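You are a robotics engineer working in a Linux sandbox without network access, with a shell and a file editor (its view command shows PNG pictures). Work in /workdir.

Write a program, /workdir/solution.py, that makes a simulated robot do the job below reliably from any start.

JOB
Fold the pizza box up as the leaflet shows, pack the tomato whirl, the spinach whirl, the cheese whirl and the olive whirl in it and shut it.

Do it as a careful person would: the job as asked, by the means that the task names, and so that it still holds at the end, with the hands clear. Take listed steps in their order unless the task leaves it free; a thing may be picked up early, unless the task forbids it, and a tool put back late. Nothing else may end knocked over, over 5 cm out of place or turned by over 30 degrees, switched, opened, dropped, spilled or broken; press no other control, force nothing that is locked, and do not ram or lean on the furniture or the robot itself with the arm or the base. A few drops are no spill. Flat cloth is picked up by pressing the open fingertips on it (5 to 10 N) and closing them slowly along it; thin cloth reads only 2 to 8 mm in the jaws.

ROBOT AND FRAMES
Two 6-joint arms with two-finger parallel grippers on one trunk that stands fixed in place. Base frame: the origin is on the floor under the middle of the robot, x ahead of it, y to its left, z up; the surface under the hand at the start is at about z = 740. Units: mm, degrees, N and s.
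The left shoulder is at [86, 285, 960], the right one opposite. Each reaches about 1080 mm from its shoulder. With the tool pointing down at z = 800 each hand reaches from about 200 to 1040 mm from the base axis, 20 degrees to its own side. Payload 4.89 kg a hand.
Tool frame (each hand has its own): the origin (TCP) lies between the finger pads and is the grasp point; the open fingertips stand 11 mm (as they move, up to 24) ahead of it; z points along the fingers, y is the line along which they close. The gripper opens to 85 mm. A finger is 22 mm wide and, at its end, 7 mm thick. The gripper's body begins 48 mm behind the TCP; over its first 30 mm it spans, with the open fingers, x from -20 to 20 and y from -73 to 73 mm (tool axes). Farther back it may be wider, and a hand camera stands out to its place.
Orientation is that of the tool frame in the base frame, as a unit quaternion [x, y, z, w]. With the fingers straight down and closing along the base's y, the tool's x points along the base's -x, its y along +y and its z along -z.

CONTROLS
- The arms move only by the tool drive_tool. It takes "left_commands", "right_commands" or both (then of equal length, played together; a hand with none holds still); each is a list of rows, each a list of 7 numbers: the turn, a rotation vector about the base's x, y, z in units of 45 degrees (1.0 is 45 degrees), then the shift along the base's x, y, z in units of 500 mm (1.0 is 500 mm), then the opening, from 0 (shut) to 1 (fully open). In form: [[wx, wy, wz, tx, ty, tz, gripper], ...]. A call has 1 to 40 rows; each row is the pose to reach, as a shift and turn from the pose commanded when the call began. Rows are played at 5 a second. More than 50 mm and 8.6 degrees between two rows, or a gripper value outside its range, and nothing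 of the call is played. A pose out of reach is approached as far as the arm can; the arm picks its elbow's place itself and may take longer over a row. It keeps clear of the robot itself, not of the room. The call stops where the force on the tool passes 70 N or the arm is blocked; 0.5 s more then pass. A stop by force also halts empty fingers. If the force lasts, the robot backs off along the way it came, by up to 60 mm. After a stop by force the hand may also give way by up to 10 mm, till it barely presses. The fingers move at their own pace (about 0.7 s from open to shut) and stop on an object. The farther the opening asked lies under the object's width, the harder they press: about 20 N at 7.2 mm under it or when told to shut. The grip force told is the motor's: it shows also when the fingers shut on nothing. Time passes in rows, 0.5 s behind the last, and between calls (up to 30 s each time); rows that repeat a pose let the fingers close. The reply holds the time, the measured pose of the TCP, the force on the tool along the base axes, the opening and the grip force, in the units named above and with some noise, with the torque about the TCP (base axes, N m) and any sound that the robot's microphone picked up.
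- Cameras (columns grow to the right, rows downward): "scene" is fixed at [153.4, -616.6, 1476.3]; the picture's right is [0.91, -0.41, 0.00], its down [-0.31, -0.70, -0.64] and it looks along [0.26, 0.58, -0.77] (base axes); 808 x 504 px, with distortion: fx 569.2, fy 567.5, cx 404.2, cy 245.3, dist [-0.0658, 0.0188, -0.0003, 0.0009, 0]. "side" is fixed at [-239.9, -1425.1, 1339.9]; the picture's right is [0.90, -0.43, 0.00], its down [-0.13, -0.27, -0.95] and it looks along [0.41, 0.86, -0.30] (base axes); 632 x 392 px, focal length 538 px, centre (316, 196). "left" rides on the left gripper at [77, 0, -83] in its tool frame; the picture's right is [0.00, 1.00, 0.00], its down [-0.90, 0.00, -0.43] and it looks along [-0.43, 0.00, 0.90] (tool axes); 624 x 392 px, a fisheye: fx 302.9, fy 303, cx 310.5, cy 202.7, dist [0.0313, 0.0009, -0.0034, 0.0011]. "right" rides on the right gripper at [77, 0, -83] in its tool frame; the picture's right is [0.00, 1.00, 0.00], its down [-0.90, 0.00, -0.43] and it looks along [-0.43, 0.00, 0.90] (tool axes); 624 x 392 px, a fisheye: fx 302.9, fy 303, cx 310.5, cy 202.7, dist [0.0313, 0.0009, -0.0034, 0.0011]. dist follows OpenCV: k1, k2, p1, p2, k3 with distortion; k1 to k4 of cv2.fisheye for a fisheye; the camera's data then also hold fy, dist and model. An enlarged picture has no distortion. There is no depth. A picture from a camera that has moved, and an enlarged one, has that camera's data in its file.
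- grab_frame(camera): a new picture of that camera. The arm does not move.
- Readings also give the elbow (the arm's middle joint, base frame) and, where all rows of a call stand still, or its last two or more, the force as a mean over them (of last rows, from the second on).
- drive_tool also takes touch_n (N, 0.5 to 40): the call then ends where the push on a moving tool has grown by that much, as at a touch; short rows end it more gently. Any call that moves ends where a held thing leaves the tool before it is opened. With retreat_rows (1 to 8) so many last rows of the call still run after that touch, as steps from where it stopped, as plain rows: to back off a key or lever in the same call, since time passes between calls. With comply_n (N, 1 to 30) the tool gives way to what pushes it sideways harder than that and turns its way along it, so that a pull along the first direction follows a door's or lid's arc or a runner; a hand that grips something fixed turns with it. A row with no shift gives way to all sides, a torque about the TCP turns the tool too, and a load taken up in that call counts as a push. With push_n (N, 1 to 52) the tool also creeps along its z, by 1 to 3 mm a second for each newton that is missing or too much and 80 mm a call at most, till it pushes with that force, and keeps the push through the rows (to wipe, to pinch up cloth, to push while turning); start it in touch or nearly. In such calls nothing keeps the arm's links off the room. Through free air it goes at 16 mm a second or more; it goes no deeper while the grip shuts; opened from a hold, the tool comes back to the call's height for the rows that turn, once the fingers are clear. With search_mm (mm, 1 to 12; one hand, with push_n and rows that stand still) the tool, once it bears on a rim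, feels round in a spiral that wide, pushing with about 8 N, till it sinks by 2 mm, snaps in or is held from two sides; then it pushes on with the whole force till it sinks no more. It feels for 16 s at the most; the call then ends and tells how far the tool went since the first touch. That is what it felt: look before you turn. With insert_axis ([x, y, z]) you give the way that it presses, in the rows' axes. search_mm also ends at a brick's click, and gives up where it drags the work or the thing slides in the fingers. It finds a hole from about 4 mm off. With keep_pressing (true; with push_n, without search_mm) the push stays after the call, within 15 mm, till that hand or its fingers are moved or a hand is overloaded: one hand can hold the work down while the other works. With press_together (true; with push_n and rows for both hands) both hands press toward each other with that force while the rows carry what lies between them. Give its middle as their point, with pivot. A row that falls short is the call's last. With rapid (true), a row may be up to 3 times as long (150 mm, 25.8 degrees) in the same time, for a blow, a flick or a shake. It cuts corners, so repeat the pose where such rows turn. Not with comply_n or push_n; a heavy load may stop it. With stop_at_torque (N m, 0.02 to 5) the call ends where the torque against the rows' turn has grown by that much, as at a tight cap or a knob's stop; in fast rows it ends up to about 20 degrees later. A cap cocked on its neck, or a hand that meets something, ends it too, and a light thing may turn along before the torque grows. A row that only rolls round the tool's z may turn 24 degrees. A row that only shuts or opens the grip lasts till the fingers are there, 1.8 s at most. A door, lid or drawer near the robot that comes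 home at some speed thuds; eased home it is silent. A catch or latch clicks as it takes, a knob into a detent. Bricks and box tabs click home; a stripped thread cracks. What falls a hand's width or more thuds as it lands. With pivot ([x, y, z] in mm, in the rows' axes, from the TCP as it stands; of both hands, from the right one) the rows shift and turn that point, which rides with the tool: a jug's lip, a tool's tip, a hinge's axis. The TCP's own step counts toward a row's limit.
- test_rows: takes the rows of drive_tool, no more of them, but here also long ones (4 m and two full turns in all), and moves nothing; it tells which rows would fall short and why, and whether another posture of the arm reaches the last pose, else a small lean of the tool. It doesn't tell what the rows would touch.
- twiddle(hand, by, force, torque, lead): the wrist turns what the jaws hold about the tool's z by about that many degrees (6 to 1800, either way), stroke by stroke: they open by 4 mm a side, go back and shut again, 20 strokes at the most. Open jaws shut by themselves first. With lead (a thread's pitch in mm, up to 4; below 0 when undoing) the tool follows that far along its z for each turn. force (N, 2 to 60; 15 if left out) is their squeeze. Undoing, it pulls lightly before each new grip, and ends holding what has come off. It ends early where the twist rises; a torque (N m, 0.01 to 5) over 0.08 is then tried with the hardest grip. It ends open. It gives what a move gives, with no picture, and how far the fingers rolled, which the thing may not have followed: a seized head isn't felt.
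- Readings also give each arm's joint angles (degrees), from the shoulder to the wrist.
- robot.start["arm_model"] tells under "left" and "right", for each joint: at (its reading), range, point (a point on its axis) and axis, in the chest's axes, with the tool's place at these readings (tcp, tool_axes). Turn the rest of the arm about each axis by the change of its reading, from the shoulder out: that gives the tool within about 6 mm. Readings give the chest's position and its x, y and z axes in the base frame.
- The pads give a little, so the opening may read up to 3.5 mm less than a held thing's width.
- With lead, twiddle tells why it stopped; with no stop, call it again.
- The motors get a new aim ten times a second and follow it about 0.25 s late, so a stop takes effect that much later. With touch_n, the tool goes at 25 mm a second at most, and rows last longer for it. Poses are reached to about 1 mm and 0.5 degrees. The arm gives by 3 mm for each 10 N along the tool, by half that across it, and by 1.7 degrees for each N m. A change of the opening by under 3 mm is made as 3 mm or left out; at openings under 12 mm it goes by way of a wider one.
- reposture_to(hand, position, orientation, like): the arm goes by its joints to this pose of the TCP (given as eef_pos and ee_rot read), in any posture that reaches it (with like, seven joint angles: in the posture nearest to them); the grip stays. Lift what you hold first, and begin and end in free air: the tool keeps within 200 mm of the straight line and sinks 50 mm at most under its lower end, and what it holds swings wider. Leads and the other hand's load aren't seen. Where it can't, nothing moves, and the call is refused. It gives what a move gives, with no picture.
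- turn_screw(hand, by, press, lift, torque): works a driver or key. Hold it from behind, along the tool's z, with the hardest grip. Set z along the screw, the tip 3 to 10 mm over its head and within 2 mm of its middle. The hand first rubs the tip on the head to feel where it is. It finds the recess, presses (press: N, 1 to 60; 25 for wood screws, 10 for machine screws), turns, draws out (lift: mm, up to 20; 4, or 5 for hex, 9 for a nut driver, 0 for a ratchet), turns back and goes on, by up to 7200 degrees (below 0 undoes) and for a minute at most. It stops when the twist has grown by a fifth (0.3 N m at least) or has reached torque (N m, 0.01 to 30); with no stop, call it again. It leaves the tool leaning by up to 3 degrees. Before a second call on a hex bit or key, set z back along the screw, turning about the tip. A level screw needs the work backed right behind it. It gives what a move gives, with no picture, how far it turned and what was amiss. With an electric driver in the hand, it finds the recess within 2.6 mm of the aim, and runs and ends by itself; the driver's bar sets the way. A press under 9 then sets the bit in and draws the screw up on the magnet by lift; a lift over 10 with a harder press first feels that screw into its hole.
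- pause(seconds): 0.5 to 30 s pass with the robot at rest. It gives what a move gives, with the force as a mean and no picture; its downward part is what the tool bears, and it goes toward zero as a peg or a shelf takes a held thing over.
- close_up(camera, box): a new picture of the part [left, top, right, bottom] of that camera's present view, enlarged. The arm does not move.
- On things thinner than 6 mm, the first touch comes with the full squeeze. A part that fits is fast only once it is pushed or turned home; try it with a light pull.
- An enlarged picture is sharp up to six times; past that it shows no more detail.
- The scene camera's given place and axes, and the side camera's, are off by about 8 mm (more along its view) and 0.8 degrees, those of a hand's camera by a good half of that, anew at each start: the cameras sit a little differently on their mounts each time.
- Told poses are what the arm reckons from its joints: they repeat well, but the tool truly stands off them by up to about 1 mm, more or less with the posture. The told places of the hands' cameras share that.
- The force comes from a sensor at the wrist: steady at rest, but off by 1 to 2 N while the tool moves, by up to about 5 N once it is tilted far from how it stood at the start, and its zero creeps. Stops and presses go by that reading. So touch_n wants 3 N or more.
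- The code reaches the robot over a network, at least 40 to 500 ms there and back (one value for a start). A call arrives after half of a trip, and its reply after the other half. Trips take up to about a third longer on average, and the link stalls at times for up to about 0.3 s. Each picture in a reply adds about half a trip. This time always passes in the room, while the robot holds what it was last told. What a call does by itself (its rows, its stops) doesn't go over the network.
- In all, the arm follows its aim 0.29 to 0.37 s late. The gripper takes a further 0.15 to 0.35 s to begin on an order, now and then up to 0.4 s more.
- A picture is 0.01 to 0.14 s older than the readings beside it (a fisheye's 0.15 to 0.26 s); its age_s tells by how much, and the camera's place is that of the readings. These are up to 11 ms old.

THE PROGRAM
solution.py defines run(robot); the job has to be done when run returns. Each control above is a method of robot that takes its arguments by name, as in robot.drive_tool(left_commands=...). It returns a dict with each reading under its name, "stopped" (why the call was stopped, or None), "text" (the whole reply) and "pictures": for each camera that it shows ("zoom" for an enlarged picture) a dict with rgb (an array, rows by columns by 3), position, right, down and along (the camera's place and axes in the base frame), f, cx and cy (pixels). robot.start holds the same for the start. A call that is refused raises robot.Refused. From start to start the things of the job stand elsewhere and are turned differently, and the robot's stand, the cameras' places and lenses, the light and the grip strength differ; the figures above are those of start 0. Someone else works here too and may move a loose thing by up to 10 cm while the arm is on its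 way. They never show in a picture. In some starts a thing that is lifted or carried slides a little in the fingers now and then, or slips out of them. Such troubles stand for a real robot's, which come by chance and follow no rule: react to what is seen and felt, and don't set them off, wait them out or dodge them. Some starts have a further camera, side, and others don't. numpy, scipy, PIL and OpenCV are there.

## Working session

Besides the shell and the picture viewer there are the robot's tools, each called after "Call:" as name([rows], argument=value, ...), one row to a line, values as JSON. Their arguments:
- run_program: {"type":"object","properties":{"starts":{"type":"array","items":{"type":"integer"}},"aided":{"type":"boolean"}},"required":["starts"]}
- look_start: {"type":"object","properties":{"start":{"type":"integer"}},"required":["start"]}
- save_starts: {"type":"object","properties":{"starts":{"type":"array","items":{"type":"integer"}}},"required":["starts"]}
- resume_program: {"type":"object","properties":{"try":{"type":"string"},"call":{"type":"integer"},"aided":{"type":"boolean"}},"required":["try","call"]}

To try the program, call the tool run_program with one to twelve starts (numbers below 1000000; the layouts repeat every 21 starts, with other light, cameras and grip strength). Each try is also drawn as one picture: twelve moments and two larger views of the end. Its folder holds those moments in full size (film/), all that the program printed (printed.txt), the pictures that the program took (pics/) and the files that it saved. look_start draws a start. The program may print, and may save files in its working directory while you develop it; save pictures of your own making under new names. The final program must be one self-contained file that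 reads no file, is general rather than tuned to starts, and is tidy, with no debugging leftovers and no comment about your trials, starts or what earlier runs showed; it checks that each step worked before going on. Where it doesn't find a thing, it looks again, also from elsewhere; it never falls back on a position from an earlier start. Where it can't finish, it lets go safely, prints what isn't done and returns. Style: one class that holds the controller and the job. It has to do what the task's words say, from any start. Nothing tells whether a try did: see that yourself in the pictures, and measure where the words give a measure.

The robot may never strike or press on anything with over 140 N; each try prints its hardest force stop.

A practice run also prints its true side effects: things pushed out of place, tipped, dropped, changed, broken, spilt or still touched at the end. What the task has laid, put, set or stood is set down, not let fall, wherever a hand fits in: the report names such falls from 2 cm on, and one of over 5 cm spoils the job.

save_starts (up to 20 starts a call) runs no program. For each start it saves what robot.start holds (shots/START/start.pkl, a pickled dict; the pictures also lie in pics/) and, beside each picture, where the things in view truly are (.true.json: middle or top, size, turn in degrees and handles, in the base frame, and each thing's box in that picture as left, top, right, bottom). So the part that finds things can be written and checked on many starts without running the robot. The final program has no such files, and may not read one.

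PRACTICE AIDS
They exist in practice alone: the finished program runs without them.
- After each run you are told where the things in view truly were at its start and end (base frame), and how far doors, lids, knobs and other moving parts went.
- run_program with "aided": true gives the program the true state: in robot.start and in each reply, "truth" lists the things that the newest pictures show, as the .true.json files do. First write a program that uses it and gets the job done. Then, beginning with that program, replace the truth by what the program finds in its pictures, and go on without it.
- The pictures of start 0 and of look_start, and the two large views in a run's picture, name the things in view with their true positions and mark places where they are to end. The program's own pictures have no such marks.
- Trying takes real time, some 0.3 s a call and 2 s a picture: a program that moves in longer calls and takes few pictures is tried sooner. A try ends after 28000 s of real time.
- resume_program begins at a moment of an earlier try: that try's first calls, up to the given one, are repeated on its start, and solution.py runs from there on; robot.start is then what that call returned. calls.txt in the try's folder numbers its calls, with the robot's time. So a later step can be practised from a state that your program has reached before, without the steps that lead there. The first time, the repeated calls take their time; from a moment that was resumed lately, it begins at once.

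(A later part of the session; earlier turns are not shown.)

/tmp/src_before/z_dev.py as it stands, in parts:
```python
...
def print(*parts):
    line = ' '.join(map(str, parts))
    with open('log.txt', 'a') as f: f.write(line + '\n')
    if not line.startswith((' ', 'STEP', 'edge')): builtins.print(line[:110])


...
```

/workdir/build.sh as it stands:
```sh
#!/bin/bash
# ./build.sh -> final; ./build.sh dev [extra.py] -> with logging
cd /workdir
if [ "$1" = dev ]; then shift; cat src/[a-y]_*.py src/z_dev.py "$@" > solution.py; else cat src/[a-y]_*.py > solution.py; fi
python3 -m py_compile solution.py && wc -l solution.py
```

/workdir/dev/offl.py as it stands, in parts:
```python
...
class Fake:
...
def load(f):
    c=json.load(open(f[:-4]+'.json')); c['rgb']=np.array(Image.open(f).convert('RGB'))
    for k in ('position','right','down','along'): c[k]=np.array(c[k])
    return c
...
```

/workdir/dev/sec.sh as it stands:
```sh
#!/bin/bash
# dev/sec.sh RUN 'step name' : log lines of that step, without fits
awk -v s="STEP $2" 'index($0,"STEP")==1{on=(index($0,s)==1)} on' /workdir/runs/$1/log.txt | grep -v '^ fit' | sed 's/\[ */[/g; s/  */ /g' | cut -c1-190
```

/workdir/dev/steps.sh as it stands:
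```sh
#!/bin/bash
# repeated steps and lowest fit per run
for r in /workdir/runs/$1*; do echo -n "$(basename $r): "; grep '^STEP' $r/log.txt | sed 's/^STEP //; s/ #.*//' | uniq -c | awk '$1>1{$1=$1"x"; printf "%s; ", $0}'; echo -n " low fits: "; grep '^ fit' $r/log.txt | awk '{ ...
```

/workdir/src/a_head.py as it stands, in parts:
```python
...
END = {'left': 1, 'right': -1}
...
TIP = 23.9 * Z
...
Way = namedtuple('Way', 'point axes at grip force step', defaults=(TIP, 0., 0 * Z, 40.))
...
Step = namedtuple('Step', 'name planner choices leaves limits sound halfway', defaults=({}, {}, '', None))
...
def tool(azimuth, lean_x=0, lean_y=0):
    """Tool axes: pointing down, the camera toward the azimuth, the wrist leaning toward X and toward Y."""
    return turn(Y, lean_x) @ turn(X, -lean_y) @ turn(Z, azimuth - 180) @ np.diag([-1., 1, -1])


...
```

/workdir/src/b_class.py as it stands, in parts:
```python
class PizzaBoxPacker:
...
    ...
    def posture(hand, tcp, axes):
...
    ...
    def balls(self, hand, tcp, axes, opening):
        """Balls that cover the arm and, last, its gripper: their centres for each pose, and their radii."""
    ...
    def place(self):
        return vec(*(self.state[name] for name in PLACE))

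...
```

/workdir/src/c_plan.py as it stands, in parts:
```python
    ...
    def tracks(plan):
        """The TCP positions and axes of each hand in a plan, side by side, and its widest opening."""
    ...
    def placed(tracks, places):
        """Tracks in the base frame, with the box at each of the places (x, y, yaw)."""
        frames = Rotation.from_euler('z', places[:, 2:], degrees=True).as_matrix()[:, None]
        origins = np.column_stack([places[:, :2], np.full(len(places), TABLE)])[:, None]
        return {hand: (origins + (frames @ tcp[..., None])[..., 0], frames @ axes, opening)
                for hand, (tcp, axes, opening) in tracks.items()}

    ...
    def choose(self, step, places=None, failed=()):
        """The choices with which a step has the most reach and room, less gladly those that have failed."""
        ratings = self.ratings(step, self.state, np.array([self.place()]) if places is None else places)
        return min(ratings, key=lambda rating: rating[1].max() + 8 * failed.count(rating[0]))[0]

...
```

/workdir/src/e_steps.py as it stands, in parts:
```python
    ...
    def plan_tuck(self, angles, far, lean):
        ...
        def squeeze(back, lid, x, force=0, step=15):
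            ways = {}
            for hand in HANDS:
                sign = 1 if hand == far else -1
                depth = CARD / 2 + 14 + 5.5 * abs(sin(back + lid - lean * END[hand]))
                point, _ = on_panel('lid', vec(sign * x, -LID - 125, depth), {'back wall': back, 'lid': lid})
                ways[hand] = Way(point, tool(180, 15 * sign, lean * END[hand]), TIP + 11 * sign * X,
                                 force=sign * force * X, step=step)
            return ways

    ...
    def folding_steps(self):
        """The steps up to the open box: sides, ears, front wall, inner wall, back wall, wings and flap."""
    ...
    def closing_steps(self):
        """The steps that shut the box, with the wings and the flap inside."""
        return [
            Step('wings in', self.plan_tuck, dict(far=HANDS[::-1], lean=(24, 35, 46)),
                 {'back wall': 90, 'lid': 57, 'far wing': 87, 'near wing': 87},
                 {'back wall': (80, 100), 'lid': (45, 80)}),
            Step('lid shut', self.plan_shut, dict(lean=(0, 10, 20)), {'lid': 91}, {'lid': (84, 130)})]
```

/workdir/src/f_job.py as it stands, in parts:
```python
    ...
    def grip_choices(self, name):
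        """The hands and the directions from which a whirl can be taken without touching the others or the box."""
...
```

```bash
cd /workdir; dev/steps.sh 065; grep '^edge' runs/065_start435/log.txt | cut -c1-80; awk '/^ fit/{last=$0} /^STEP/{print substr(last,1,40) "   -> " substr($0,1,80)}' runs/065_start435/log.txt | sed 's/\[ */[/g; s/  */ /g' | awk 'NR<5||NR>9'; dev/sec.sh 065_start435 'wings in' | cut -c1-260; for r in runs/065*; do dev/sec.sh $(basename $r) 'wings in' | sed 's/ l \[[^]]*\] \[[^]]*\]//; s/ r \[[^]]*\] \[[^]]*\]//; s/ \(wt\|iw\|ffe\|nfe\|fbe\|nbe\)=[0-9]*//g; s/ #[0-9]*//; s/STEP wings in//' | sed -n '1p;3,5p' | tr '\n' ';' | cut -c1-200; echo; done
```

```text
065_start420: 2x drag; 2x far side; 2x back wall raised;  low fits: 
065_start421: 2x drag; 2x back wall raised; 2x spinach;  low fits: 
065_start423: 2x drag; 2x far side; 2x back wall raised; 2x tomato; 2x cheese;  low fits: 
065_start424: 2x drag; 3x back wall raised; 2x tomato;  low fits: 
065_start425: 2x drag; 2x back wall raised;  low fits: 
065_start426: 2x drag; 2x back wall raised; 3x olive;  low fits: 
065_start427: 2x drag; 2x back wall raised;  low fits: 
065_start428: 2x back wall raised; 2x far wing; 3x spinach;  low fits: 
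065_start429: 3x drag; 2x back wall raised;  low fits: 
065_start431: 2x drag; 2x back wall raised; 2x near wing;  low fits: 
065_start435: 2x drag; 2x back wall raised; 5x wings in;  low fits: 
065_start438: 2x drag; 2x back wall raised; 2x tomato;  low fits: 
edge [  0.  681.8] wall 581 place [761.8 -64.5  -4. ] mounts [ 3.5  0.1  1.7 -0.
 fit#9 0.99 [842.3 -34.5 -2.2] err [0. -> STEP drag #13 across=-30 left_swing=0 right_swing=0 t33
 fit#21 0.97 [773.1 -58.5 -3.6] err [0 -> STEP drag #21 across=-30 left_swing=0 right_swing=0 t55
 fit#29 0.98 [763.6 -62.3 -3.7] err [-0 -> STEP far side #29 hand=right lean=15 swing=0 t69
 fit#46 0.96 [764. -62.4 -4. ] err [0 -> STEP near side #46 hand=right lean=0 swing=0 t108
 fit#107 0.93 [761.6 -63. -3.7] err [- -> STEP inner wall #107 flank=near swing=0 t254
 fit#129 0.96 [761.9 -66.5 -2. ] err [- -> STEP back wall raised #129 flank=near lean=0 swing=0 t301
 fit#145 0.94 [761.6 -65.9 0.9] err [-> STEP back wall raised #145 flank=near lean=0 swing=0 t331
 fit#153 0.95 [757.7 -66.5 4.9] err [-> STEP back wall up #153 flank=near lean=0 swing=0 t349
 fit#160 0.91 [757.8 -66.2 4.5] err [-> STEP lid laid back #160 lean=0 swing=0 t366
 fit#167 0.97 [758.4 -65.7 4.6] err [-> STEP far wing #167 hand=right lean=0 swing=30 t388
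 fit#184 0.95 [756.9 -65.3 4.5] err [-> STEP near wing #184 hand=right lean=0 swing=30 t428
 fit#192 0.95 [756.3 -65.2 4.6] err [-> STEP flap #192 hand=right lean=0 swing=30 t454
 fit#201 0.96 [756.7 -64.9 4.5] err [-> STEP lid #201 flank=near swing=0 t479
 fit#219 0.94 [756.5 -65. 4.8] err [-> STEP tomato #219 hand=left azimuth=180 lean=0 turned=45 t520
 fit#240 0.97 [756.3 -64. 4.6] err [-> STEP spinach #240 hand=left azimuth=180 lean=0 turned=45 t560
 fit#260 0.97 [756.5 -63.4 4.7] err [-> STEP cheese #260 hand=left azimuth=180 lean=0 turned=45 t592
 fit#280 0.96 [757.2 -62.8 4.8] err [-> STEP olive #280 hand=left azimuth=180 lean=0 turned=45 t626
 fit#300 0.94 [757.7 -62.9 4.8] err [-> STEP wings in #300 far=right lean=46 t657
 fit#305 0.93 [755.7 -63.6 4.9] err [-> STEP wings in #305 far=right lean=46 t667
 fit#311 0.94 [755.2 -63.9 4.9] err [-> STEP wings in #311 far=right lean=46 t678
 fit#318 0.93 [755.1 -63.9 4.9] err [-> STEP wings in #318 far=right lean=46 t692
 fit#325 0.96 [754.9 -64.1 4.9] err [-> STEP wings in #325 far=right lean=35 t706
STEP wings in #300 far=right lean=46 t657
 >> right hand out of reach, approached as far as the arm can: row 14 (row 14: joint 3 at its end (1 is at the shoulder); short by 16.0 mm and 1.0 degrees)
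wings in: the right arm fell short
 >> right hand out of reach, approached as far as the arm can: row 5 (row 5: joint 3 at its end (1 is at the shoulder); short by 19.0 mm and 0.0 degrees)
STEP wings in #305 far=right lean=46 t667
 >> right hand out of reach, approached as far as the arm can: row 8 (row 8: joint 3 at its end (1 is at the shoulder); short by 14.0 mm and 4.0 degrees)
wings in: the right arm fell short
 >> right hand out of reach, approached as far as the arm can: row 5 (row 5: joint 3 at its end (1 is at the shoulder); short by 19.0 mm and 0.0 degrees)
STEP wings in #311 far=right lean=46 t678
 >> right hand out of reach, approached as far as the arm can: row 8 (row 8: joint 3 at its end (1 is at the shoulder); short by 16.0 mm and 5.0 degrees)
wings in: the right arm fell short
 >> right hand out of reach, approached as far as the arm can: row 5 (row 5: joint 3 at its end (1 is at the shoulder); short by 19.0 mm and 0.0 degrees)
STEP wings in #318 far=right lean=46 t692
 >> right hand out of reach, approached as far as the arm can: row 8 (row 8: joint 3 at its end (1 is at the shoulder); short by 14.0 mm and 4.0 degrees)
wings in: the right arm fell short
 >> right hand out of reach, approached as far as the arm can: row 5 (row 5: joint 3 at its end (1 is at the shoulder); short by 19.0 mm and 0.0 degrees)
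STEP wings in #325 far=right lean=35 t706
 >> right hand out of reach, approached as far as the arm can: row 7 (row 7: joint 3 at its end (1 is at the shoulder); short by 24.0 mm and 6.0 degrees)
wings in: the right arm fell short
 >> right hand out of reach, approached as far as the arm can: row 4 (row 4: joint 3 at its end (1 is at the shoulder); short by 6.0 mm and 0.0 degrees)
wings in: it does not stay as it should
Not done: wings in, lid shut.
 far=right lean=24 t722; fw=95 nw=104 [4.6 -0.3 -0.8]; lid=34 fw=92 [2.9 -5.7 -0.5]; lid=59 [2.6 -3. -1.5];

 far=right lean=24 t705; fw=97 nw=107 [3.4 -1.6 -0.6]; lid=41 fw=92 [2.4 -9.4 -0.9]; lid=62 nw=104 [1.7 -4.1 -2.3];

 far=right lean=24 t839; [2.8 1.4 -0.4]; fw=94 nw=102 [2. 1.6 -0.2]; lid=35 nw=100 [1.4 -3.3 0.6];

 far=right lean=24 t810; fw=99 nw=102 [0.9 0.3 0. ]; lid=38 nw=100 [1.9 -7. 1.1]; lid=63 [2.6 -3.7 0.7];

 far=right lean=24 t675; [0.5 0.9 -0.2]; fw=98 nw=106 [2.8 1.2 -0.5]; lid=40 fw=94 [2.8 -7.8 -0.6];

 far=right lean=24 t745; fw=94 nw=106 [-0.6 -0.2 0.8]; lid=40 nw=103 [2.2 -6.1 0.2]; lid=64 nw=105 [2.5 -2.5 -0.1];

 far=right lean=24 t728; fw=97 nw=102 [3.9 -2.2 -1. ]; lid=40 fw=95 nw=105 [-0.8 -4.4 -0.1]; lid=64 [0.6 -2.8 -0.4];

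 far=right lean=46 t682; fw=99 nw=101 [-1.2 0.3 0.4]; lid=38 fw=102 nw=96 [-1.6 -8.4 3.6]; lid=62 [0.8 -3.7 3.2];

 far=right lean=24 t689; fw=98 nw=101 [1.7 -0.1 0.1]; lid=39 fw=100 nw=98 [0.4 -5.5 1.2]; lid=62 [1.4 -2.5 1.2];

 far=right lean=24 t767; [1.4 1.1 -0.3]; fw=98 nw=104 [3.5 -1.8 -0.8]; lid=31 fw=92 nw=107 [0.6 -6. -1.1];

 far=right lean=46 t657;wings in: the right arm fell short; >> right hand out of reach, approached as far as the arm can: row 5 (row 5: joint 3 at its end (1 is at the shoulder); short by 19.0 mm and 

 far=right lean=46 t676; fw=96 nw=103 [2.8 1.1 -0.4]; lid=34 [1.9 -6.3 0.7]; lid=60 [2.5 -4. 0.4];
```

```bash
cd /workdir && python3 - <<'E'
p='src/e_steps.py'; s=open(p).read()
old="""                ways[hand] = Way(point, tool(180, 15 * sign, lean * END[hand]), TIP + 11 * sign * X,
                                 force=sign * force * X, step=step)
"""
new="""                axes = tool(180, sign * (15 - (x - 75) / 4.6), lean * END[hand])
                ways[hand] = Way(point, axes, TIP + 11 * sign * X, force=sign * force * X, step=step)
"""
assert old in s; open(p,'w').write(s.replace(old,new))
E
cat > dev/t29.py <<'E'
exec(open('/workdir/dev/offl.py').read())
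import re
for run in sorted(glob.glob('/workdir/runs/06[35]_*')):
    notes=pickle.load(open(run+'/notes.pkl','rb')); out=[]
    for l in open(run+'/log.txt'):
        m=re.match(r'STEP (.*) #(\d+) ',l)
        if not m or m[1]=='drag' or int(m[2]) not in notes: continue
        n=notes[int(m[2])]
        j=PizzaBoxPacker(Fake(n['reading'])); j.state.update(n['state']); j.wall=n['wall']; j.whirls=n['whirls']
        steps={s.name:s for s in j.folding_steps()+j.closing_steps()}
        step=steps.get(m[1]) or Step(m[1],partial(j.plan_whirl,m[1]),j.grip_choices(m[1]))
        ch=j.choose(step); tr=j.placed(j.tracks(step.planner(j.state,**ch)),j.place()[None])
        sl=min(j.posture(h,*tr[h][:2]).slack.min() for h in tr)
        wl=min((j.wall[1]-42-j.posture(h,*tr[h][:2]).housing@j.wall[0]).min() for h in tr)
        gap=j.gap(*j.balls('left',*tr['left']),*j.balls('right',*tr['right'])).min() if len(tr)==2 else 99
        if sl<14 or wl<4 or gap<9: out.append('%s(%s) s%.0f w%.0f g%.0f'%(m[1],','.join(map(str,ch.values())),sl,min(wl,99),min(gap,99)))
    print(run[-12:],j.place(),'; '.join(dict.fromkeys(out)))
E
python3 dev/t29.py
```

```text
s/063_start0 [344.6 -14.2  20. ] inner wall(far,0) s33 w99 g1; flap(right,0,0) s13 w99 g35
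/063_start10 [ 595.7 -101.7   17.3] inner wall(far,0) s118 w99 g1
/063_start12 [662.8 -28.9   7.9] inner wall(far,0) s90 w99 g1
/063_start13 [697.8  70.9   6.7] inner wall(far,0) s104 w99 g1
/063_start14 [595.5 -21.6   4.3] inner wall(far,0) s151 w99 g1
/063_start16 [699.9   7.   10.8] inner wall(far,0) s81 w99 g1
/063_start17 [ 648.4 -144.5   14.8] inner wall(far,0) s52 w99 g1
s/063_start2 [698.   19.3   9.5] inner wall(far,0) s88 w99 g1
/063_start20 [652.2 -35.2   9.4] inner wall(far,0) s99 w99 g1
s/063_start6 [591.  -72.5  23.6] inner wall(far,0) s130 w99 g1
s/063_start9 [582.6 -46.3  21.2] inner wall(far,0) s144 w99 g1
065_start420 [405.9 -63.8  -8.5] inner wall(far,0) s30 w99 g1; near wing(left,15,0) s13 w99 g24; flap(right,0,0) s10 w99 g35
065_start421 [410.3 -53.6  -8.6] inner wall(far,0) s45 w99 g1; near wing(left,0,0) s10 w99 g20; flap(right,0,0) s9 w99 g35
065_start423 [643.8 -55.6   4.5] inner wall(far,0) s94 w99 g1
065_start424 [491.5  92.9   6.9] inner wall(far,0) s133 w60 g1
065_start425 [494.  -54.1   4.5] inner wall(far,0) s129 w99 g1
065_start426 [595.4 -62.6   4.9] inner wall(far,0) s130 w99 g1
065_start427 [ 583.7 -292.4  -37.3] inner wall(near,0) s11 w99 g1
065_start428 [694.3  84.9  -0.5] inner wall(far,0) s107 w99 g1
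065_start429 [590.1 -41.8   3.5] inner wall(far,0) s146 w99 g1
065_start431 [ 575.5 -305.   -39.8] inner wall(near,0) s-0 w99 g1
065_start435 [754.9 -64.1   4.9] inner wall(near,0) s55 w99 g1; tomato(left,180,0,45) s13 w57 g99; spinach(left,180,0,45) s14 w97 g99; wings in(right,46) s9 w99 g99; wings in(right,46) s10 w99 g99
065_start438 [721.6  64.2   0.1] inner wall(far,0) s74 w77 g1
```

```bash
cd /workdir && f() { dev/sec.sh $1 "$2" | sed 's/ \(wt\|iw\|ffe\|nfe\|fbe\|nbe\|fs\|ns\)=[0-9]*//g' | cut -c1-170; }; f 065_start421 spinach; f 065_start423 tomato | head -16; f 065_start438 tomato | head -12
```

```text
STEP spinach #264 hand=left azimuth=180 lean=0 turned=45 t568
 #266 l [0.9 -0.1 1.1] [-0.4 0.1 0.9] o72.5 g0.1 fw=89 [-0.2 0.4 -0.2]
 whirls#267 cheese [0.5 -1.1] spinach [-0.5 -1.1]
 #268 l [0.8 -0.8 0.9] [-0.4 0. 1.2] o72.5 g0.0 [-0.2 0.4 -0.2]
 #269 l [0.2 -0. 0.6] [-0.6 -0.1 0.5] o72.5 g0.1 [-0.2 0.4 -0.2]
 >> stopped in row 6 (left hand): the held thing left the tool; the commanded pose is now the measured one
 #270 l [0. -0.1 0.4] [-0.4 0.4 0.8] o49.1 g3.1 [-0.2 0.4 -0.2]
 #272 l [0.1 -0.2 0.2] [-0.3 0. 0.4] o48.8 g2.1 [-0.2 0.4 -0.2]
 #274 l [-0.2 0.1 -0.2] [0.2 0.4 -0.5] o48.8 g1.5 
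 #276 l [-0.6 0.2 0. ] [-0.3 -0.2 0. ] o48.0 g0.0 fw=89 [-0. 0.2 -0.2]
spinach whirl: it does not stay in the fingers
 whirls#292 cheese [1.9 -1.3] spinach [-5.6 -4.8] tomato [-0.1 -1.3]
STEP spinach #292 hand=left azimuth=180 lean=0 turned=45 t607
 #294 l [-0.1 -0.1 0.5] [-0.2 0.2 0.6] o72.2 g0.1 [0.4 0.2 -0.2]
 whirls#295 cheese [-0.7 -2.5] spinach [-5.2 0. ] olive [-3.2 0. ]
 #296 l [-0. -0.2 0.6] [0.2 -0.1 0.4] o72.2 g0.1 [0.4 0.2 -0.2]
 #297 l [0.6 -0. 0.4] [-0.2 -0. 0.5] o72.2 g0.0 [0.4 0.2 -0.2]
 #298 l [0.6 -0. 1.2] [-0.1 0.2 2.7] o48.8 g1.8 [0.4 0.2 -0.2]
 #300 l [0.1 0.2 0.3] [0.1 0.5 -0.6] o48.8 g1.6 [0.4 0.2 -0.2]
 #302 l [0.1 -0.4 0.3] [-0.2 0.3 0. ] o48.8 g1.9 bw=40 nw=56 [0.5 0.4 -0.2]
 #306 l [0.2 -0.6 0. ] [-0.1 0.3 -0.2] o48.8 g1.9 [0. -0.2 -0.2]
 >> stopped in row 13 (left hand): the force on the tool changed by as much as was asked; the commanded pose now lies on the row's line, as far along as the tool got
 whirls#312 cheese [1.3 0.3] tomato [-0.7 -1.2] spinach [-0.2 -3.2]
STEP tomato #244 hand=left azimuth=160 lean=0 turned=45 t614
 #247 l [0.1 0.5 0.3] [-0.1 -0.5 -0.2] o72.9 g0.1 
 whirls#248 tomato [0.6 -0.3] cheese [0.6 -4.3]
 #249 l [0.3 0.4 0.4] [-0.3 -0.8 0.4] o72.3 g0.0 
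 #250 l [0.6 0.2 -0.1] [0.2 -0.3 0.1] o72.3 g0.1 
 #251 l [0.5 0.2 -0.2] [-0.3 0.1 1.4] o49.2 g1.4 
 #253 l [0.1 0.3 -0.1] [-0.3 -0.2 -1.4] o49.2 g2.1 
 >> stopped in row 13 (left hand): the held thing left the tool; the commanded pose is now the measured one
 #255 l [15.9 96.6 0.4] [0.3 -0. -1.2] o48.3 g0.1 bw=40 [2.5 0.3 -0.7]
tomato whirl: it does not stay in the fingers
 whirls#271 tomato [-3.3 -3.8]
STEP tomato #271 hand=left azimuth=240 lean=0 turned=45 t660
 #273 l [0.1 0.6 0.3] [-0.8 -0.6 -0.1] o72.3 g0.0 bw=40 [1.7 0.6 -0.3]
 whirls#274 tomato [-1.7 -6.2]
 #275 l [-0.6 0.1 0.3] [-0.3 0. -0.5] o72.3 g0.0 [1.7 0.6 -0.3]
 #276 l [-0.5 0.3 0. ] [-1. -0.5 0.3] o72.3 g0.1 [1.7 0.6 -0.3]
STEP tomato #225 hand=left azimuth=180 lean=10 turned=45 t526
 #228 l [-0.1 0.9 -0.9] [0. 0.8 2. ] o72.8 g0.1 [1.4 0.5 -0.4]
 whirls#229 tomato [21.9 -15. ] spinach [0.4 -2.5] olive [-0.6 -0.5] cheese [10.9 4.5]
 #230 l [0.3 0.3 -1.2] [-0.1 0.9 1.3] o72.8 g0.0 [1.4 0.5 -0.4]
 >> stopped in row 10 (left hand): the force on the tool changed by as much as was asked; the commanded pose now lies on the row's line, as far along as the tool got
 #231 l [-0.9 -0.1 8.2] [-0.3 1.2 2. ] o72.8 g0.3 [1.4 0.5 -0.4]
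tomato whirl: stopped in row 10 (left hand): the force on the tool changed by as much as was asked; the commanded pose now lies on the row's line, as far along as the too
 whirls#235 cheese [1.4 -0.1]
 whirls#237 cheese [1.2 -0.4] olive [0.2 -0.9] tomato [1.2 -0.9] spinach [1.2 -2.9]
STEP tomato #237 hand=left azimuth=180 lean=5 turned=45 t551
 #239 l [0. 0.1 -0.2] [-0.3 1.2 0.8] o72.4 g0.1 [0.2 -0.6 -0.3]
 whirls#240 cheese [-1.7 -0.3] olive [-1.2 -0.8] tomato [-0.2 -0.8]
```

```bash
cd /workdir && ./build.sh && wc solution.py && sed -n 1,330p solution.py
```

```text
1355 solution.py
 1355  9145 75412 solution.py
"""Folds the pizza box as its leaflet shows, packs the four whirls and shuts the lid.

Lengths are in mm, angles in degrees, forces in N. The box frame has its origin on the table under the
middle of the box's floor: Y runs to the front wall, X to the side far from the robot, Z up.

The blank is found by fitting a model of its panels to the card's outline in the hand cameras. For each fold one
hand holds the card down while the other bends a panel past its angle, as card springs back; the model is then
fitted again, and a fold that has not taken is repeated.
"""
from collections import namedtuple
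from contextlib import contextmanager, suppress
from functools import partial
from itertools import cycle, product

import cv2
import numpy as np
from numpy.lib.stride_tricks import sliding_window_view
from scipy.ndimage import map_coordinates
from scipy.optimize import linear_sum_assignment
from scipy.spatial.transform import Rotation


def vec(*values):
    return np.array(values, float)


def sin(angle):
    return np.sin(np.radians(angle))


def cos(angle):
    return np.cos(np.radians(angle))


def length(v):
    return np.linalg.norm(v, axis=-1)


def unit(v):
    return v / (length(v)[..., None] + 1e-9)


def dot(a, b):
    return np.sum(a * b, axis=-1)


def turn(axis, angle=1):
    return cv2.Rodrigues(np.radians(angle) * axis)[0]


def turn_between(start, end):
    return np.degrees(Rotation.from_matrix(end @ start.T).as_rotvec())


def mirrored(half):
    return half + [(-x, y) for x, y in reversed(half)]


def padded(items, count):
    return items + items[-1:] * (count - len(items))


def shortfall(room, wanted):
    return np.maximum(0, wanted - room) ** 2 / wanted


X, Y, Z = np.eye(3)
TABLE = 740.0

# The card: its thickness, the torque at which a crease yields, and the logarithm of its red over its blue.
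CARD, CREASE_TORQUE, CARD_TINT = 3.0, 255., 0.42

# The blank, lying flat: how far its creases and edges are from the middle of the floor, and each panel's parent,
# its direction from its crease, that crease's distance and its outline.
SIDE, FRONT, BACK, EAR, WING, LID, FLAP = 81.5, 86.5, 86.5, 83.2, 77.2, 134.4, 297.7
SIDE_EDGE, WING_EDGE, FLAP_EDGE = 129.8, 116.7, 337
Panel = namedtuple('Panel', 'parent outward crease outline')
PANELS = {
    'floor': Panel(None, Y, -BACK, mirrored([(SIDE, FRONT), (SIDE, -BACK)])),
    'front wall': Panel('floor', Y, FRONT, mirrored([(81, FRONT), (81, 134.5)])),
    'wall top': Panel('front wall', Y, 134.5, mirrored([(79, 134.5), (79, 141.4)])),
    'inner wall': Panel('wall top', Y, 141.4, mirrored([(78.5, 141.4), (76, 186), (60, 186), (58, 189), (30, 189),
                                                        (28, 186)])),
    'back wall': Panel('floor', -Y, BACK, mirrored([(81, -BACK), (81, -LID)])),
    'lid': Panel('back wall', -Y, LID, mirrored([(WING, -LID), (WING, -FLAP)])),
    'flap': Panel('lid', -Y, FLAP, mirrored([(71.5, -FLAP), (60, -FLAP_EDGE)])),
}
FLANKS = {'far': 1, 'near': -1}
PANELS.update({
    f'{flank} {name}': Panel(parent, outward, crease, [(sign * x, y) for x, y in outline])
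    for flank, sign in FLANKS.items() for name, parent, outward, crease, outline in (
        ('side', 'floor', sign * X, SIDE, [(SIDE, EAR), (SIDE_EDGE, EAR), (SIDE_EDGE, -EAR), (SIDE, -EAR)]),
        ('front ear', f'{flank} side', Y, EAR, [(85, EAR), (85, 141.6), (118, 141.6), (127.6, 121), (127.6, EAR)]),
        ('back ear', f'{flank} side', -Y, EAR, [(85, -EAR), (85, -138.3), (118, -138.3), (127.6, -118),
                                                (127.6, -EAR)]),
        ('wing', 'lid', sign * X, WING, [(WING, -141), (92.5, -148), (109.5, -170), (WING_EDGE, -185),
                                         (WING_EDGE, -275), (WING, -290.5)]))})
FLAT = dict.fromkeys(PANELS, 0.)
PLACE = ('x', 'y', 'yaw')

# The whirls, in packing order, with the hue of each (the logarithms of red over green and of green over blue);
# their places in the box, the heights of their middles, and the opening that holds one without a dent.
HUES = {'tomato': vec(.43, .49), 'spinach': vec(.19, .56), 'cheese': vec(.25, .71), 'olive': vec(.27, .45)}
SPOTS = np.array([(33, -35, 0), (-33, -35, 0), (33, 31, 0), (-33, 31, 0)], float)
ON_BOARD, IN_BOX = 21.5, 14.5
SOFT_GRIP = 48

# The arms and their grippers; gripper points are in tool axes, from the TCP, and balls are (x, y, z, radius).
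HANDS = ('left', 'right')
OTHER = {'left': 'right', 'right': 'left'}
END = {'left': 1, 'right': -1}
ARM_BASE = {hand: vec(60, 420 * END[hand], 960) for hand in HANDS}
UPPER_ARM, FOREARM, WRIST_OFFSET, WRIST_LINK, TOOL_LENGTH = 425, 392, 134, 100, 242
JOINT_GIVE = vec(.22, .41, .1, 2.2, 2., 8.) * 1e-6
TIP = 23.9 * Z
HEEL, TOE = TIP + 11 * X, TIP - 11 * X
FINGER_CORNERS = np.array([TIP + (a * x, b * y, -back)
                           for x, y, back in ((11, 5.5, 0), (11, 5.5, 24), (7, 12, 7), (7, 12, 24))
                           for a in (1, -1) for b in (1, -1)])
FINGER_BALLS = np.array([(0, 3, 12, 12), (0, 4, -4, 13), (0, 9, -20, 15), (0, 18, -36, 16)], float)
HAND_BALLS = np.array([(0, 42, -62, 21), (0, -42, -62, 21), (0, 0, -62, 28), (80, 0, -95, 28), (45, 0, -112, 20)]
                      + [(0, 0, z, 42) for z in (-105, -145, -185, -225, -262)], float)
PARKED = {hand: vec(420, 330 * END[hand], TABLE + 270) for hand in HANDS}
WORKSPACE_MIDDLE = vec(650, -100, 0)

# The force that a hand feels while it holds the blank down, and how far under the card a fingertip aims at an edge.
HOLDING_FORCE = 44 * Z
TIP_SINK = 0.25

Posture = namedtuple('Posture', 'slack housing pivots hinges')
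View = namedtuple('View', 'camera data rgb tint card seen')

# A way point: the tool's point `at` goes to `point`, where the tool is to feel `force`, by `step` mm a row.
Way = namedtuple('Way', 'point axes at grip force step', defaults=(TIP, 0., 0 * Z, 40.))
# A move: way points for each hand that moves, a pause after them, whether they end by feeling for a surface,
# by how much the force at their end may differ from the expected one, and the push on the way that stops them.
Move = namedtuple('Move', 'left right pause feels leeway touch', defaults=((), (), 0, False, 30, None))
# A plan: the hand that holds the blank down and where, and the moves.
Plan = namedtuple('Plan', 'holder hold moves')
# A step: what makes its plan, the choices for that (the better first), the angles that it leaves, the limits within
# which they must lie, the sound that it must make, and the angles that it leaves if it is broken off.
Step = namedtuple('Step', 'name planner choices leaves limits sound halfway', defaults=({}, {}, '', None))


class Trouble(Exception):
    """A step did not go as planned."""


class Slip(Trouble):
    """The fingers have lost touch with what they held."""


def tool(azimuth, lean_x=0, lean_y=0):
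    """Tool axes: pointing down, the camera toward the azimuth, the wrist leaning toward X and toward Y."""
    return turn(Y, lean_x) @ turn(X, -lean_y) @ turn(Z, azimuth - 180) @ np.diag([-1., 1, -1])


def leading(axes, direction):
    """The corner or edge of the shut fingers' tip that lies farthest in a direction."""
    ahead = FINGER_CORNERS[:4] @ axes.T @ direction
    return FINGER_CORNERS[:4][ahead > ahead.max() - .3].mean(0)


def panel_frame(name, angles):
    """The turn and shift that take a panel from the flat blank to its place in the box frame."""
    if name is None:
        return np.eye(3), 0 * Z
    panel = PANELS[name]
    axes, shift = panel_frame(panel.parent, angles)
    crease = panel.outward * panel.crease + CARD / 2 * Z
    fold = turn(np.cross(panel.outward, Z), angles.get(name, 0))
    return axes @ fold, shift + axes @ (crease - fold @ crease)


def on_panel(name, point, angles):
    """Where a point of the flat blank goes with its panel, and how the panel is turned."""
    axes, shift = panel_frame(name, angles)
    return axes @ point + shift, axes


def moving(move):
    """The way points of each hand that has any in a move."""
    return {hand: getattr(move, hand) for hand in HANDS if getattr(move, hand)}


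def raised(way, height, step=40.):
    return way._replace(point=way.point + height * Z, force=0 * Z, step=step)


class PizzaBoxPacker:
    """Drives the two arms, keeps track of the box and the whirls, and does the job."""

    def __init__(self, robot):
        self.robot = robot
        self.reading, self.heard = robot.start, ''
        self.first_pose = {hand: self.pose(hand) for hand in HANDS}
        self.aimed = dict(self.first_pose)
        self.stands = {hand: Way(*self.pose(hand), 0 * Z, min(85., self.reading[hand + '_opening'])) for hand in HANDS}
        self.adrift = set()
        self.holder = self.hold = None
        self.state = dict.fromkeys(['x', 'y', 'yaw', 'blur', *PANELS, *product((*HANDS, 'scene'), range(6))], 0.)
        self.white = {}
        self.rim, self.rim_panel = self.sample_rims()
        self.whirls = {}
        self.views = []
        self.table_edge = None
        self.wall = self.wall_limit(0)

    # ---------------------------------------------------------------- the arms

    def call(self, control, **arguments):
        try:
            reply = getattr(self.robot, control)(**arguments)
        except self.robot.Refused as refusal:
            raise Trouble(f'refused: {refusal}') from refusal
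        self.heard += ''.join(line for line in reply['text'].splitlines() if line.startswith('heard'))
        if 'left_eef_pos' in reply:
            self.reading = reply
        return reply

    def pose(self, hand):
        return vec(*self.reading[hand + '_eef_pos']), Rotation.from_quat(self.reading[hand + '_ee_rot']).as_matrix()

    def force(self, hand):
        return vec(*self.reading[hand + '_wrist_force'])

    def holds_whirl(self, hand):
        return self.reading[hand + '_grip_force'] > .4 and 35 < self.reading[hand + '_opening'] < 57

    @staticmethod
    def posture(hand, tcp, axes):
        """The elbow-up posture for tool poses: how far it is from the arm's limits, and where its joints lie."""
        base, side, along = ARM_BASE[hand], END[hand], axes[..., 2]
        wrist = tcp - TOOL_LENGTH * along
        dx, dy = wrist[..., 0] - base[0], wrist[..., 1] - base[1]
        heading = np.arctan2(dy, dx) + side * np.arcsin(np.minimum(1, WRIST_OFFSET / np.hypot(dx, dy)))
        ahead = np.stack([np.cos(heading), np.sin(heading), 0 * heading], -1)
        across = np.cross(Z, ahead)
        link = unit(np.cross(along, across))
        knuckle = wrist - WRIST_LINK * link
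        out, up = dot(knuckle - base, ahead), knuckle[..., 2] - base[2]
        span = np.hypot(out, up)
        roll = np.degrees(np.arccos(np.clip(-dot(axes[..., 0], link), -1, 1)))
        slack = np.minimum(np.minimum(UPPER_ARM + FOREARM - 10 - span, out - 148), 3 * (165 - roll))
        bend = np.clip((UPPER_ARM ** 2 + span ** 2 - FOREARM ** 2) / (2 * UPPER_ARM * span), -1, 1)
        lift = (np.arctan2(up, out) + np.arccos(bend))[..., None]
        elbow = base + UPPER_ARM * (np.cos(lift) * ahead + np.sin(lift) * Z)
        return Posture(slack, knuckle + 147 * side * across, (base, base, elbow, knuckle, knuckle, wrist),
                       (Z, across, across, across, link, along))

    def balls(self, hand, tcp, axes, opening):
        """Balls that cover the arm and, last, its gripper: their centres for each pose, and their radii."""
        _, housing, (base, _, elbow, knuckle, _, wrist), (_, across, _, _, link, _) = self.posture(hand, tcp, axes)
        inward = -END[hand] * across
        limbs = ((base + 138 * inward, elbow + 138 * inward, 72, 6),
                 (elbow + 7 * inward, knuckle - 127 * inward, 42, 9),
                 (housing, knuckle, 42, 4),
                 (knuckle - 10 * link, wrist, 42, 3))
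        arm = [(a + (b - a) * t, radius) for a, b, radius, count in limbs for t in np.linspace(0, 1, count)]
        finger = FINGER_BALLS + vec(0, opening * .56, -opening ** 2 / 560, 0)
        gripper = [(tcp + axes @ ball[:3], ball[3]) for ball in (*HAND_BALLS, *finger, *finger * vec(1, -1, 1, 1))]
        centres, radii = zip(*arm, *gripper)
        return np.stack(centres, -2), np.array(radii)

    def aim(self, hand, way):
        """The pose to command so that the arm, giving under the way point's force, stands at the way point."""
        tcp, along, force = way.point - way.axes @ way.at, way.axes[:, 2], way.force
        moment = np.cross(way.axes @ way.at, force)
        _, _, pivots, hinges = self.posture(hand, tcp, way.axes)
        levers = np.array([(*np.cross(hinge, tcp - pivot), *hinge) for pivot, hinge in zip(pivots, hinges)])
        give = (JOINT_GIVE * (levers @ (*force, *moment))) @ levers
        give += (*(.185 * force + .115 * along * (along @ force)), *(1.84e-5 * moment))
        return tcp - give[:3], turn(-np.degrees(give[3:])) @ way.axes

    def rows(self, move):
        """Cuts a move into rows: for each hand that moves, the position, axes and opening to command."""
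        ways = moving(move)
        last, rows = self.aimed, {hand: [] for hand in ways}
        for index in range(max(map(len, ways.values()))):
            way = {hand: ways[hand][min(index, len(ways[hand]) - 1)] for hand in ways}
            goal = {hand: self.aim(hand, way[hand]) for hand in ways}
            shift = {hand: goal[hand][0] - last[hand][0] for hand in ways}
            swivel = {hand: turn_between(last[hand][1], goal[hand][1]) for hand in ways}
            count = max(np.ceil(max(length(shift[hand]) / way[hand].step, length(swivel[hand]) / 8, 1))
                        for hand in ways)
            for hand in ways:
                tcp, axes = last[hand]
                rows[hand] += [(tcp + t * shift[hand], turn(t * swivel[hand]) @ axes, way[hand].grip)
                               for t in np.arange(1, count + 1) / count]
            last = goal
        return rows

    def drive(self, rows, touch):
        """Plays the rows of one call, and takes note of where the hands then stand."""
        def command(hand, tcp, axes, grip):
            start, start_axes = self.aimed[hand]
            return np.hstack([turn_between(start_axes, axes) / 45, (tcp - start) / 500, grip / 85]).tolist()

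        commands = {hand + '_commands': [command(hand, *row) for row in rows[hand]] for hand in rows}
        reply = self.call('drive_tool', **commands, **({'touch_n': touch} if touch else {}))
        short = [hand for hand in rows if reply['stopped'] or f'{hand} hand out of reach' in reply['text']]
        for hand in rows:
            tcp, axes, grip = rows[hand][-1]
            self.aimed[hand] = self.pose(hand) if hand in short else (tcp, axes)
            self.stands[hand] = Way(*self.pose(hand), 0 * Z, grip)
        if short:
            self.holder = self.hold = None
            self.adrift.update(rows)
            why = reply['stopped'] or f'the {short[0]} arm fell short'
            raise Slip(why) if 'left the tool' in why else Trouble(why)

    def go(self, move):
        """Plays a move given in the base frame. A hand that holds the blank bears against the other's push."""
        if self.holder and getattr(move, self.holder):
            self.holder = self.hold = None
        if self.holder:
            bearing = [self.stands[self.holder]._replace(force=HOLDING_FORCE - .9 * way.force * (X + Y))
                       for way in getattr(move, OTHER[self.holder])]
            move = move._replace(**{self.holder: bearing})
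        rows = self.rows(move)
        for first in range(0, len(next(iter(rows.values()))), 40):
            self.drive({hand: rows[hand][first:first + 40] for hand in rows}, move.touch)
        self.stands.update({hand: getattr(move, hand)[-1] for hand in rows})
        for hand in rows:
            if length(self.force(hand) - self.stands[hand].force) > (30 if hand == self.holder else move.leeway):
                if hand == self.holder:
                    self.holder = self.hold = None
                raise Trouble(f'the {hand} hand does not feel what it should')
        if move.pause:
            self.call('pause', seconds=move.pause)
```

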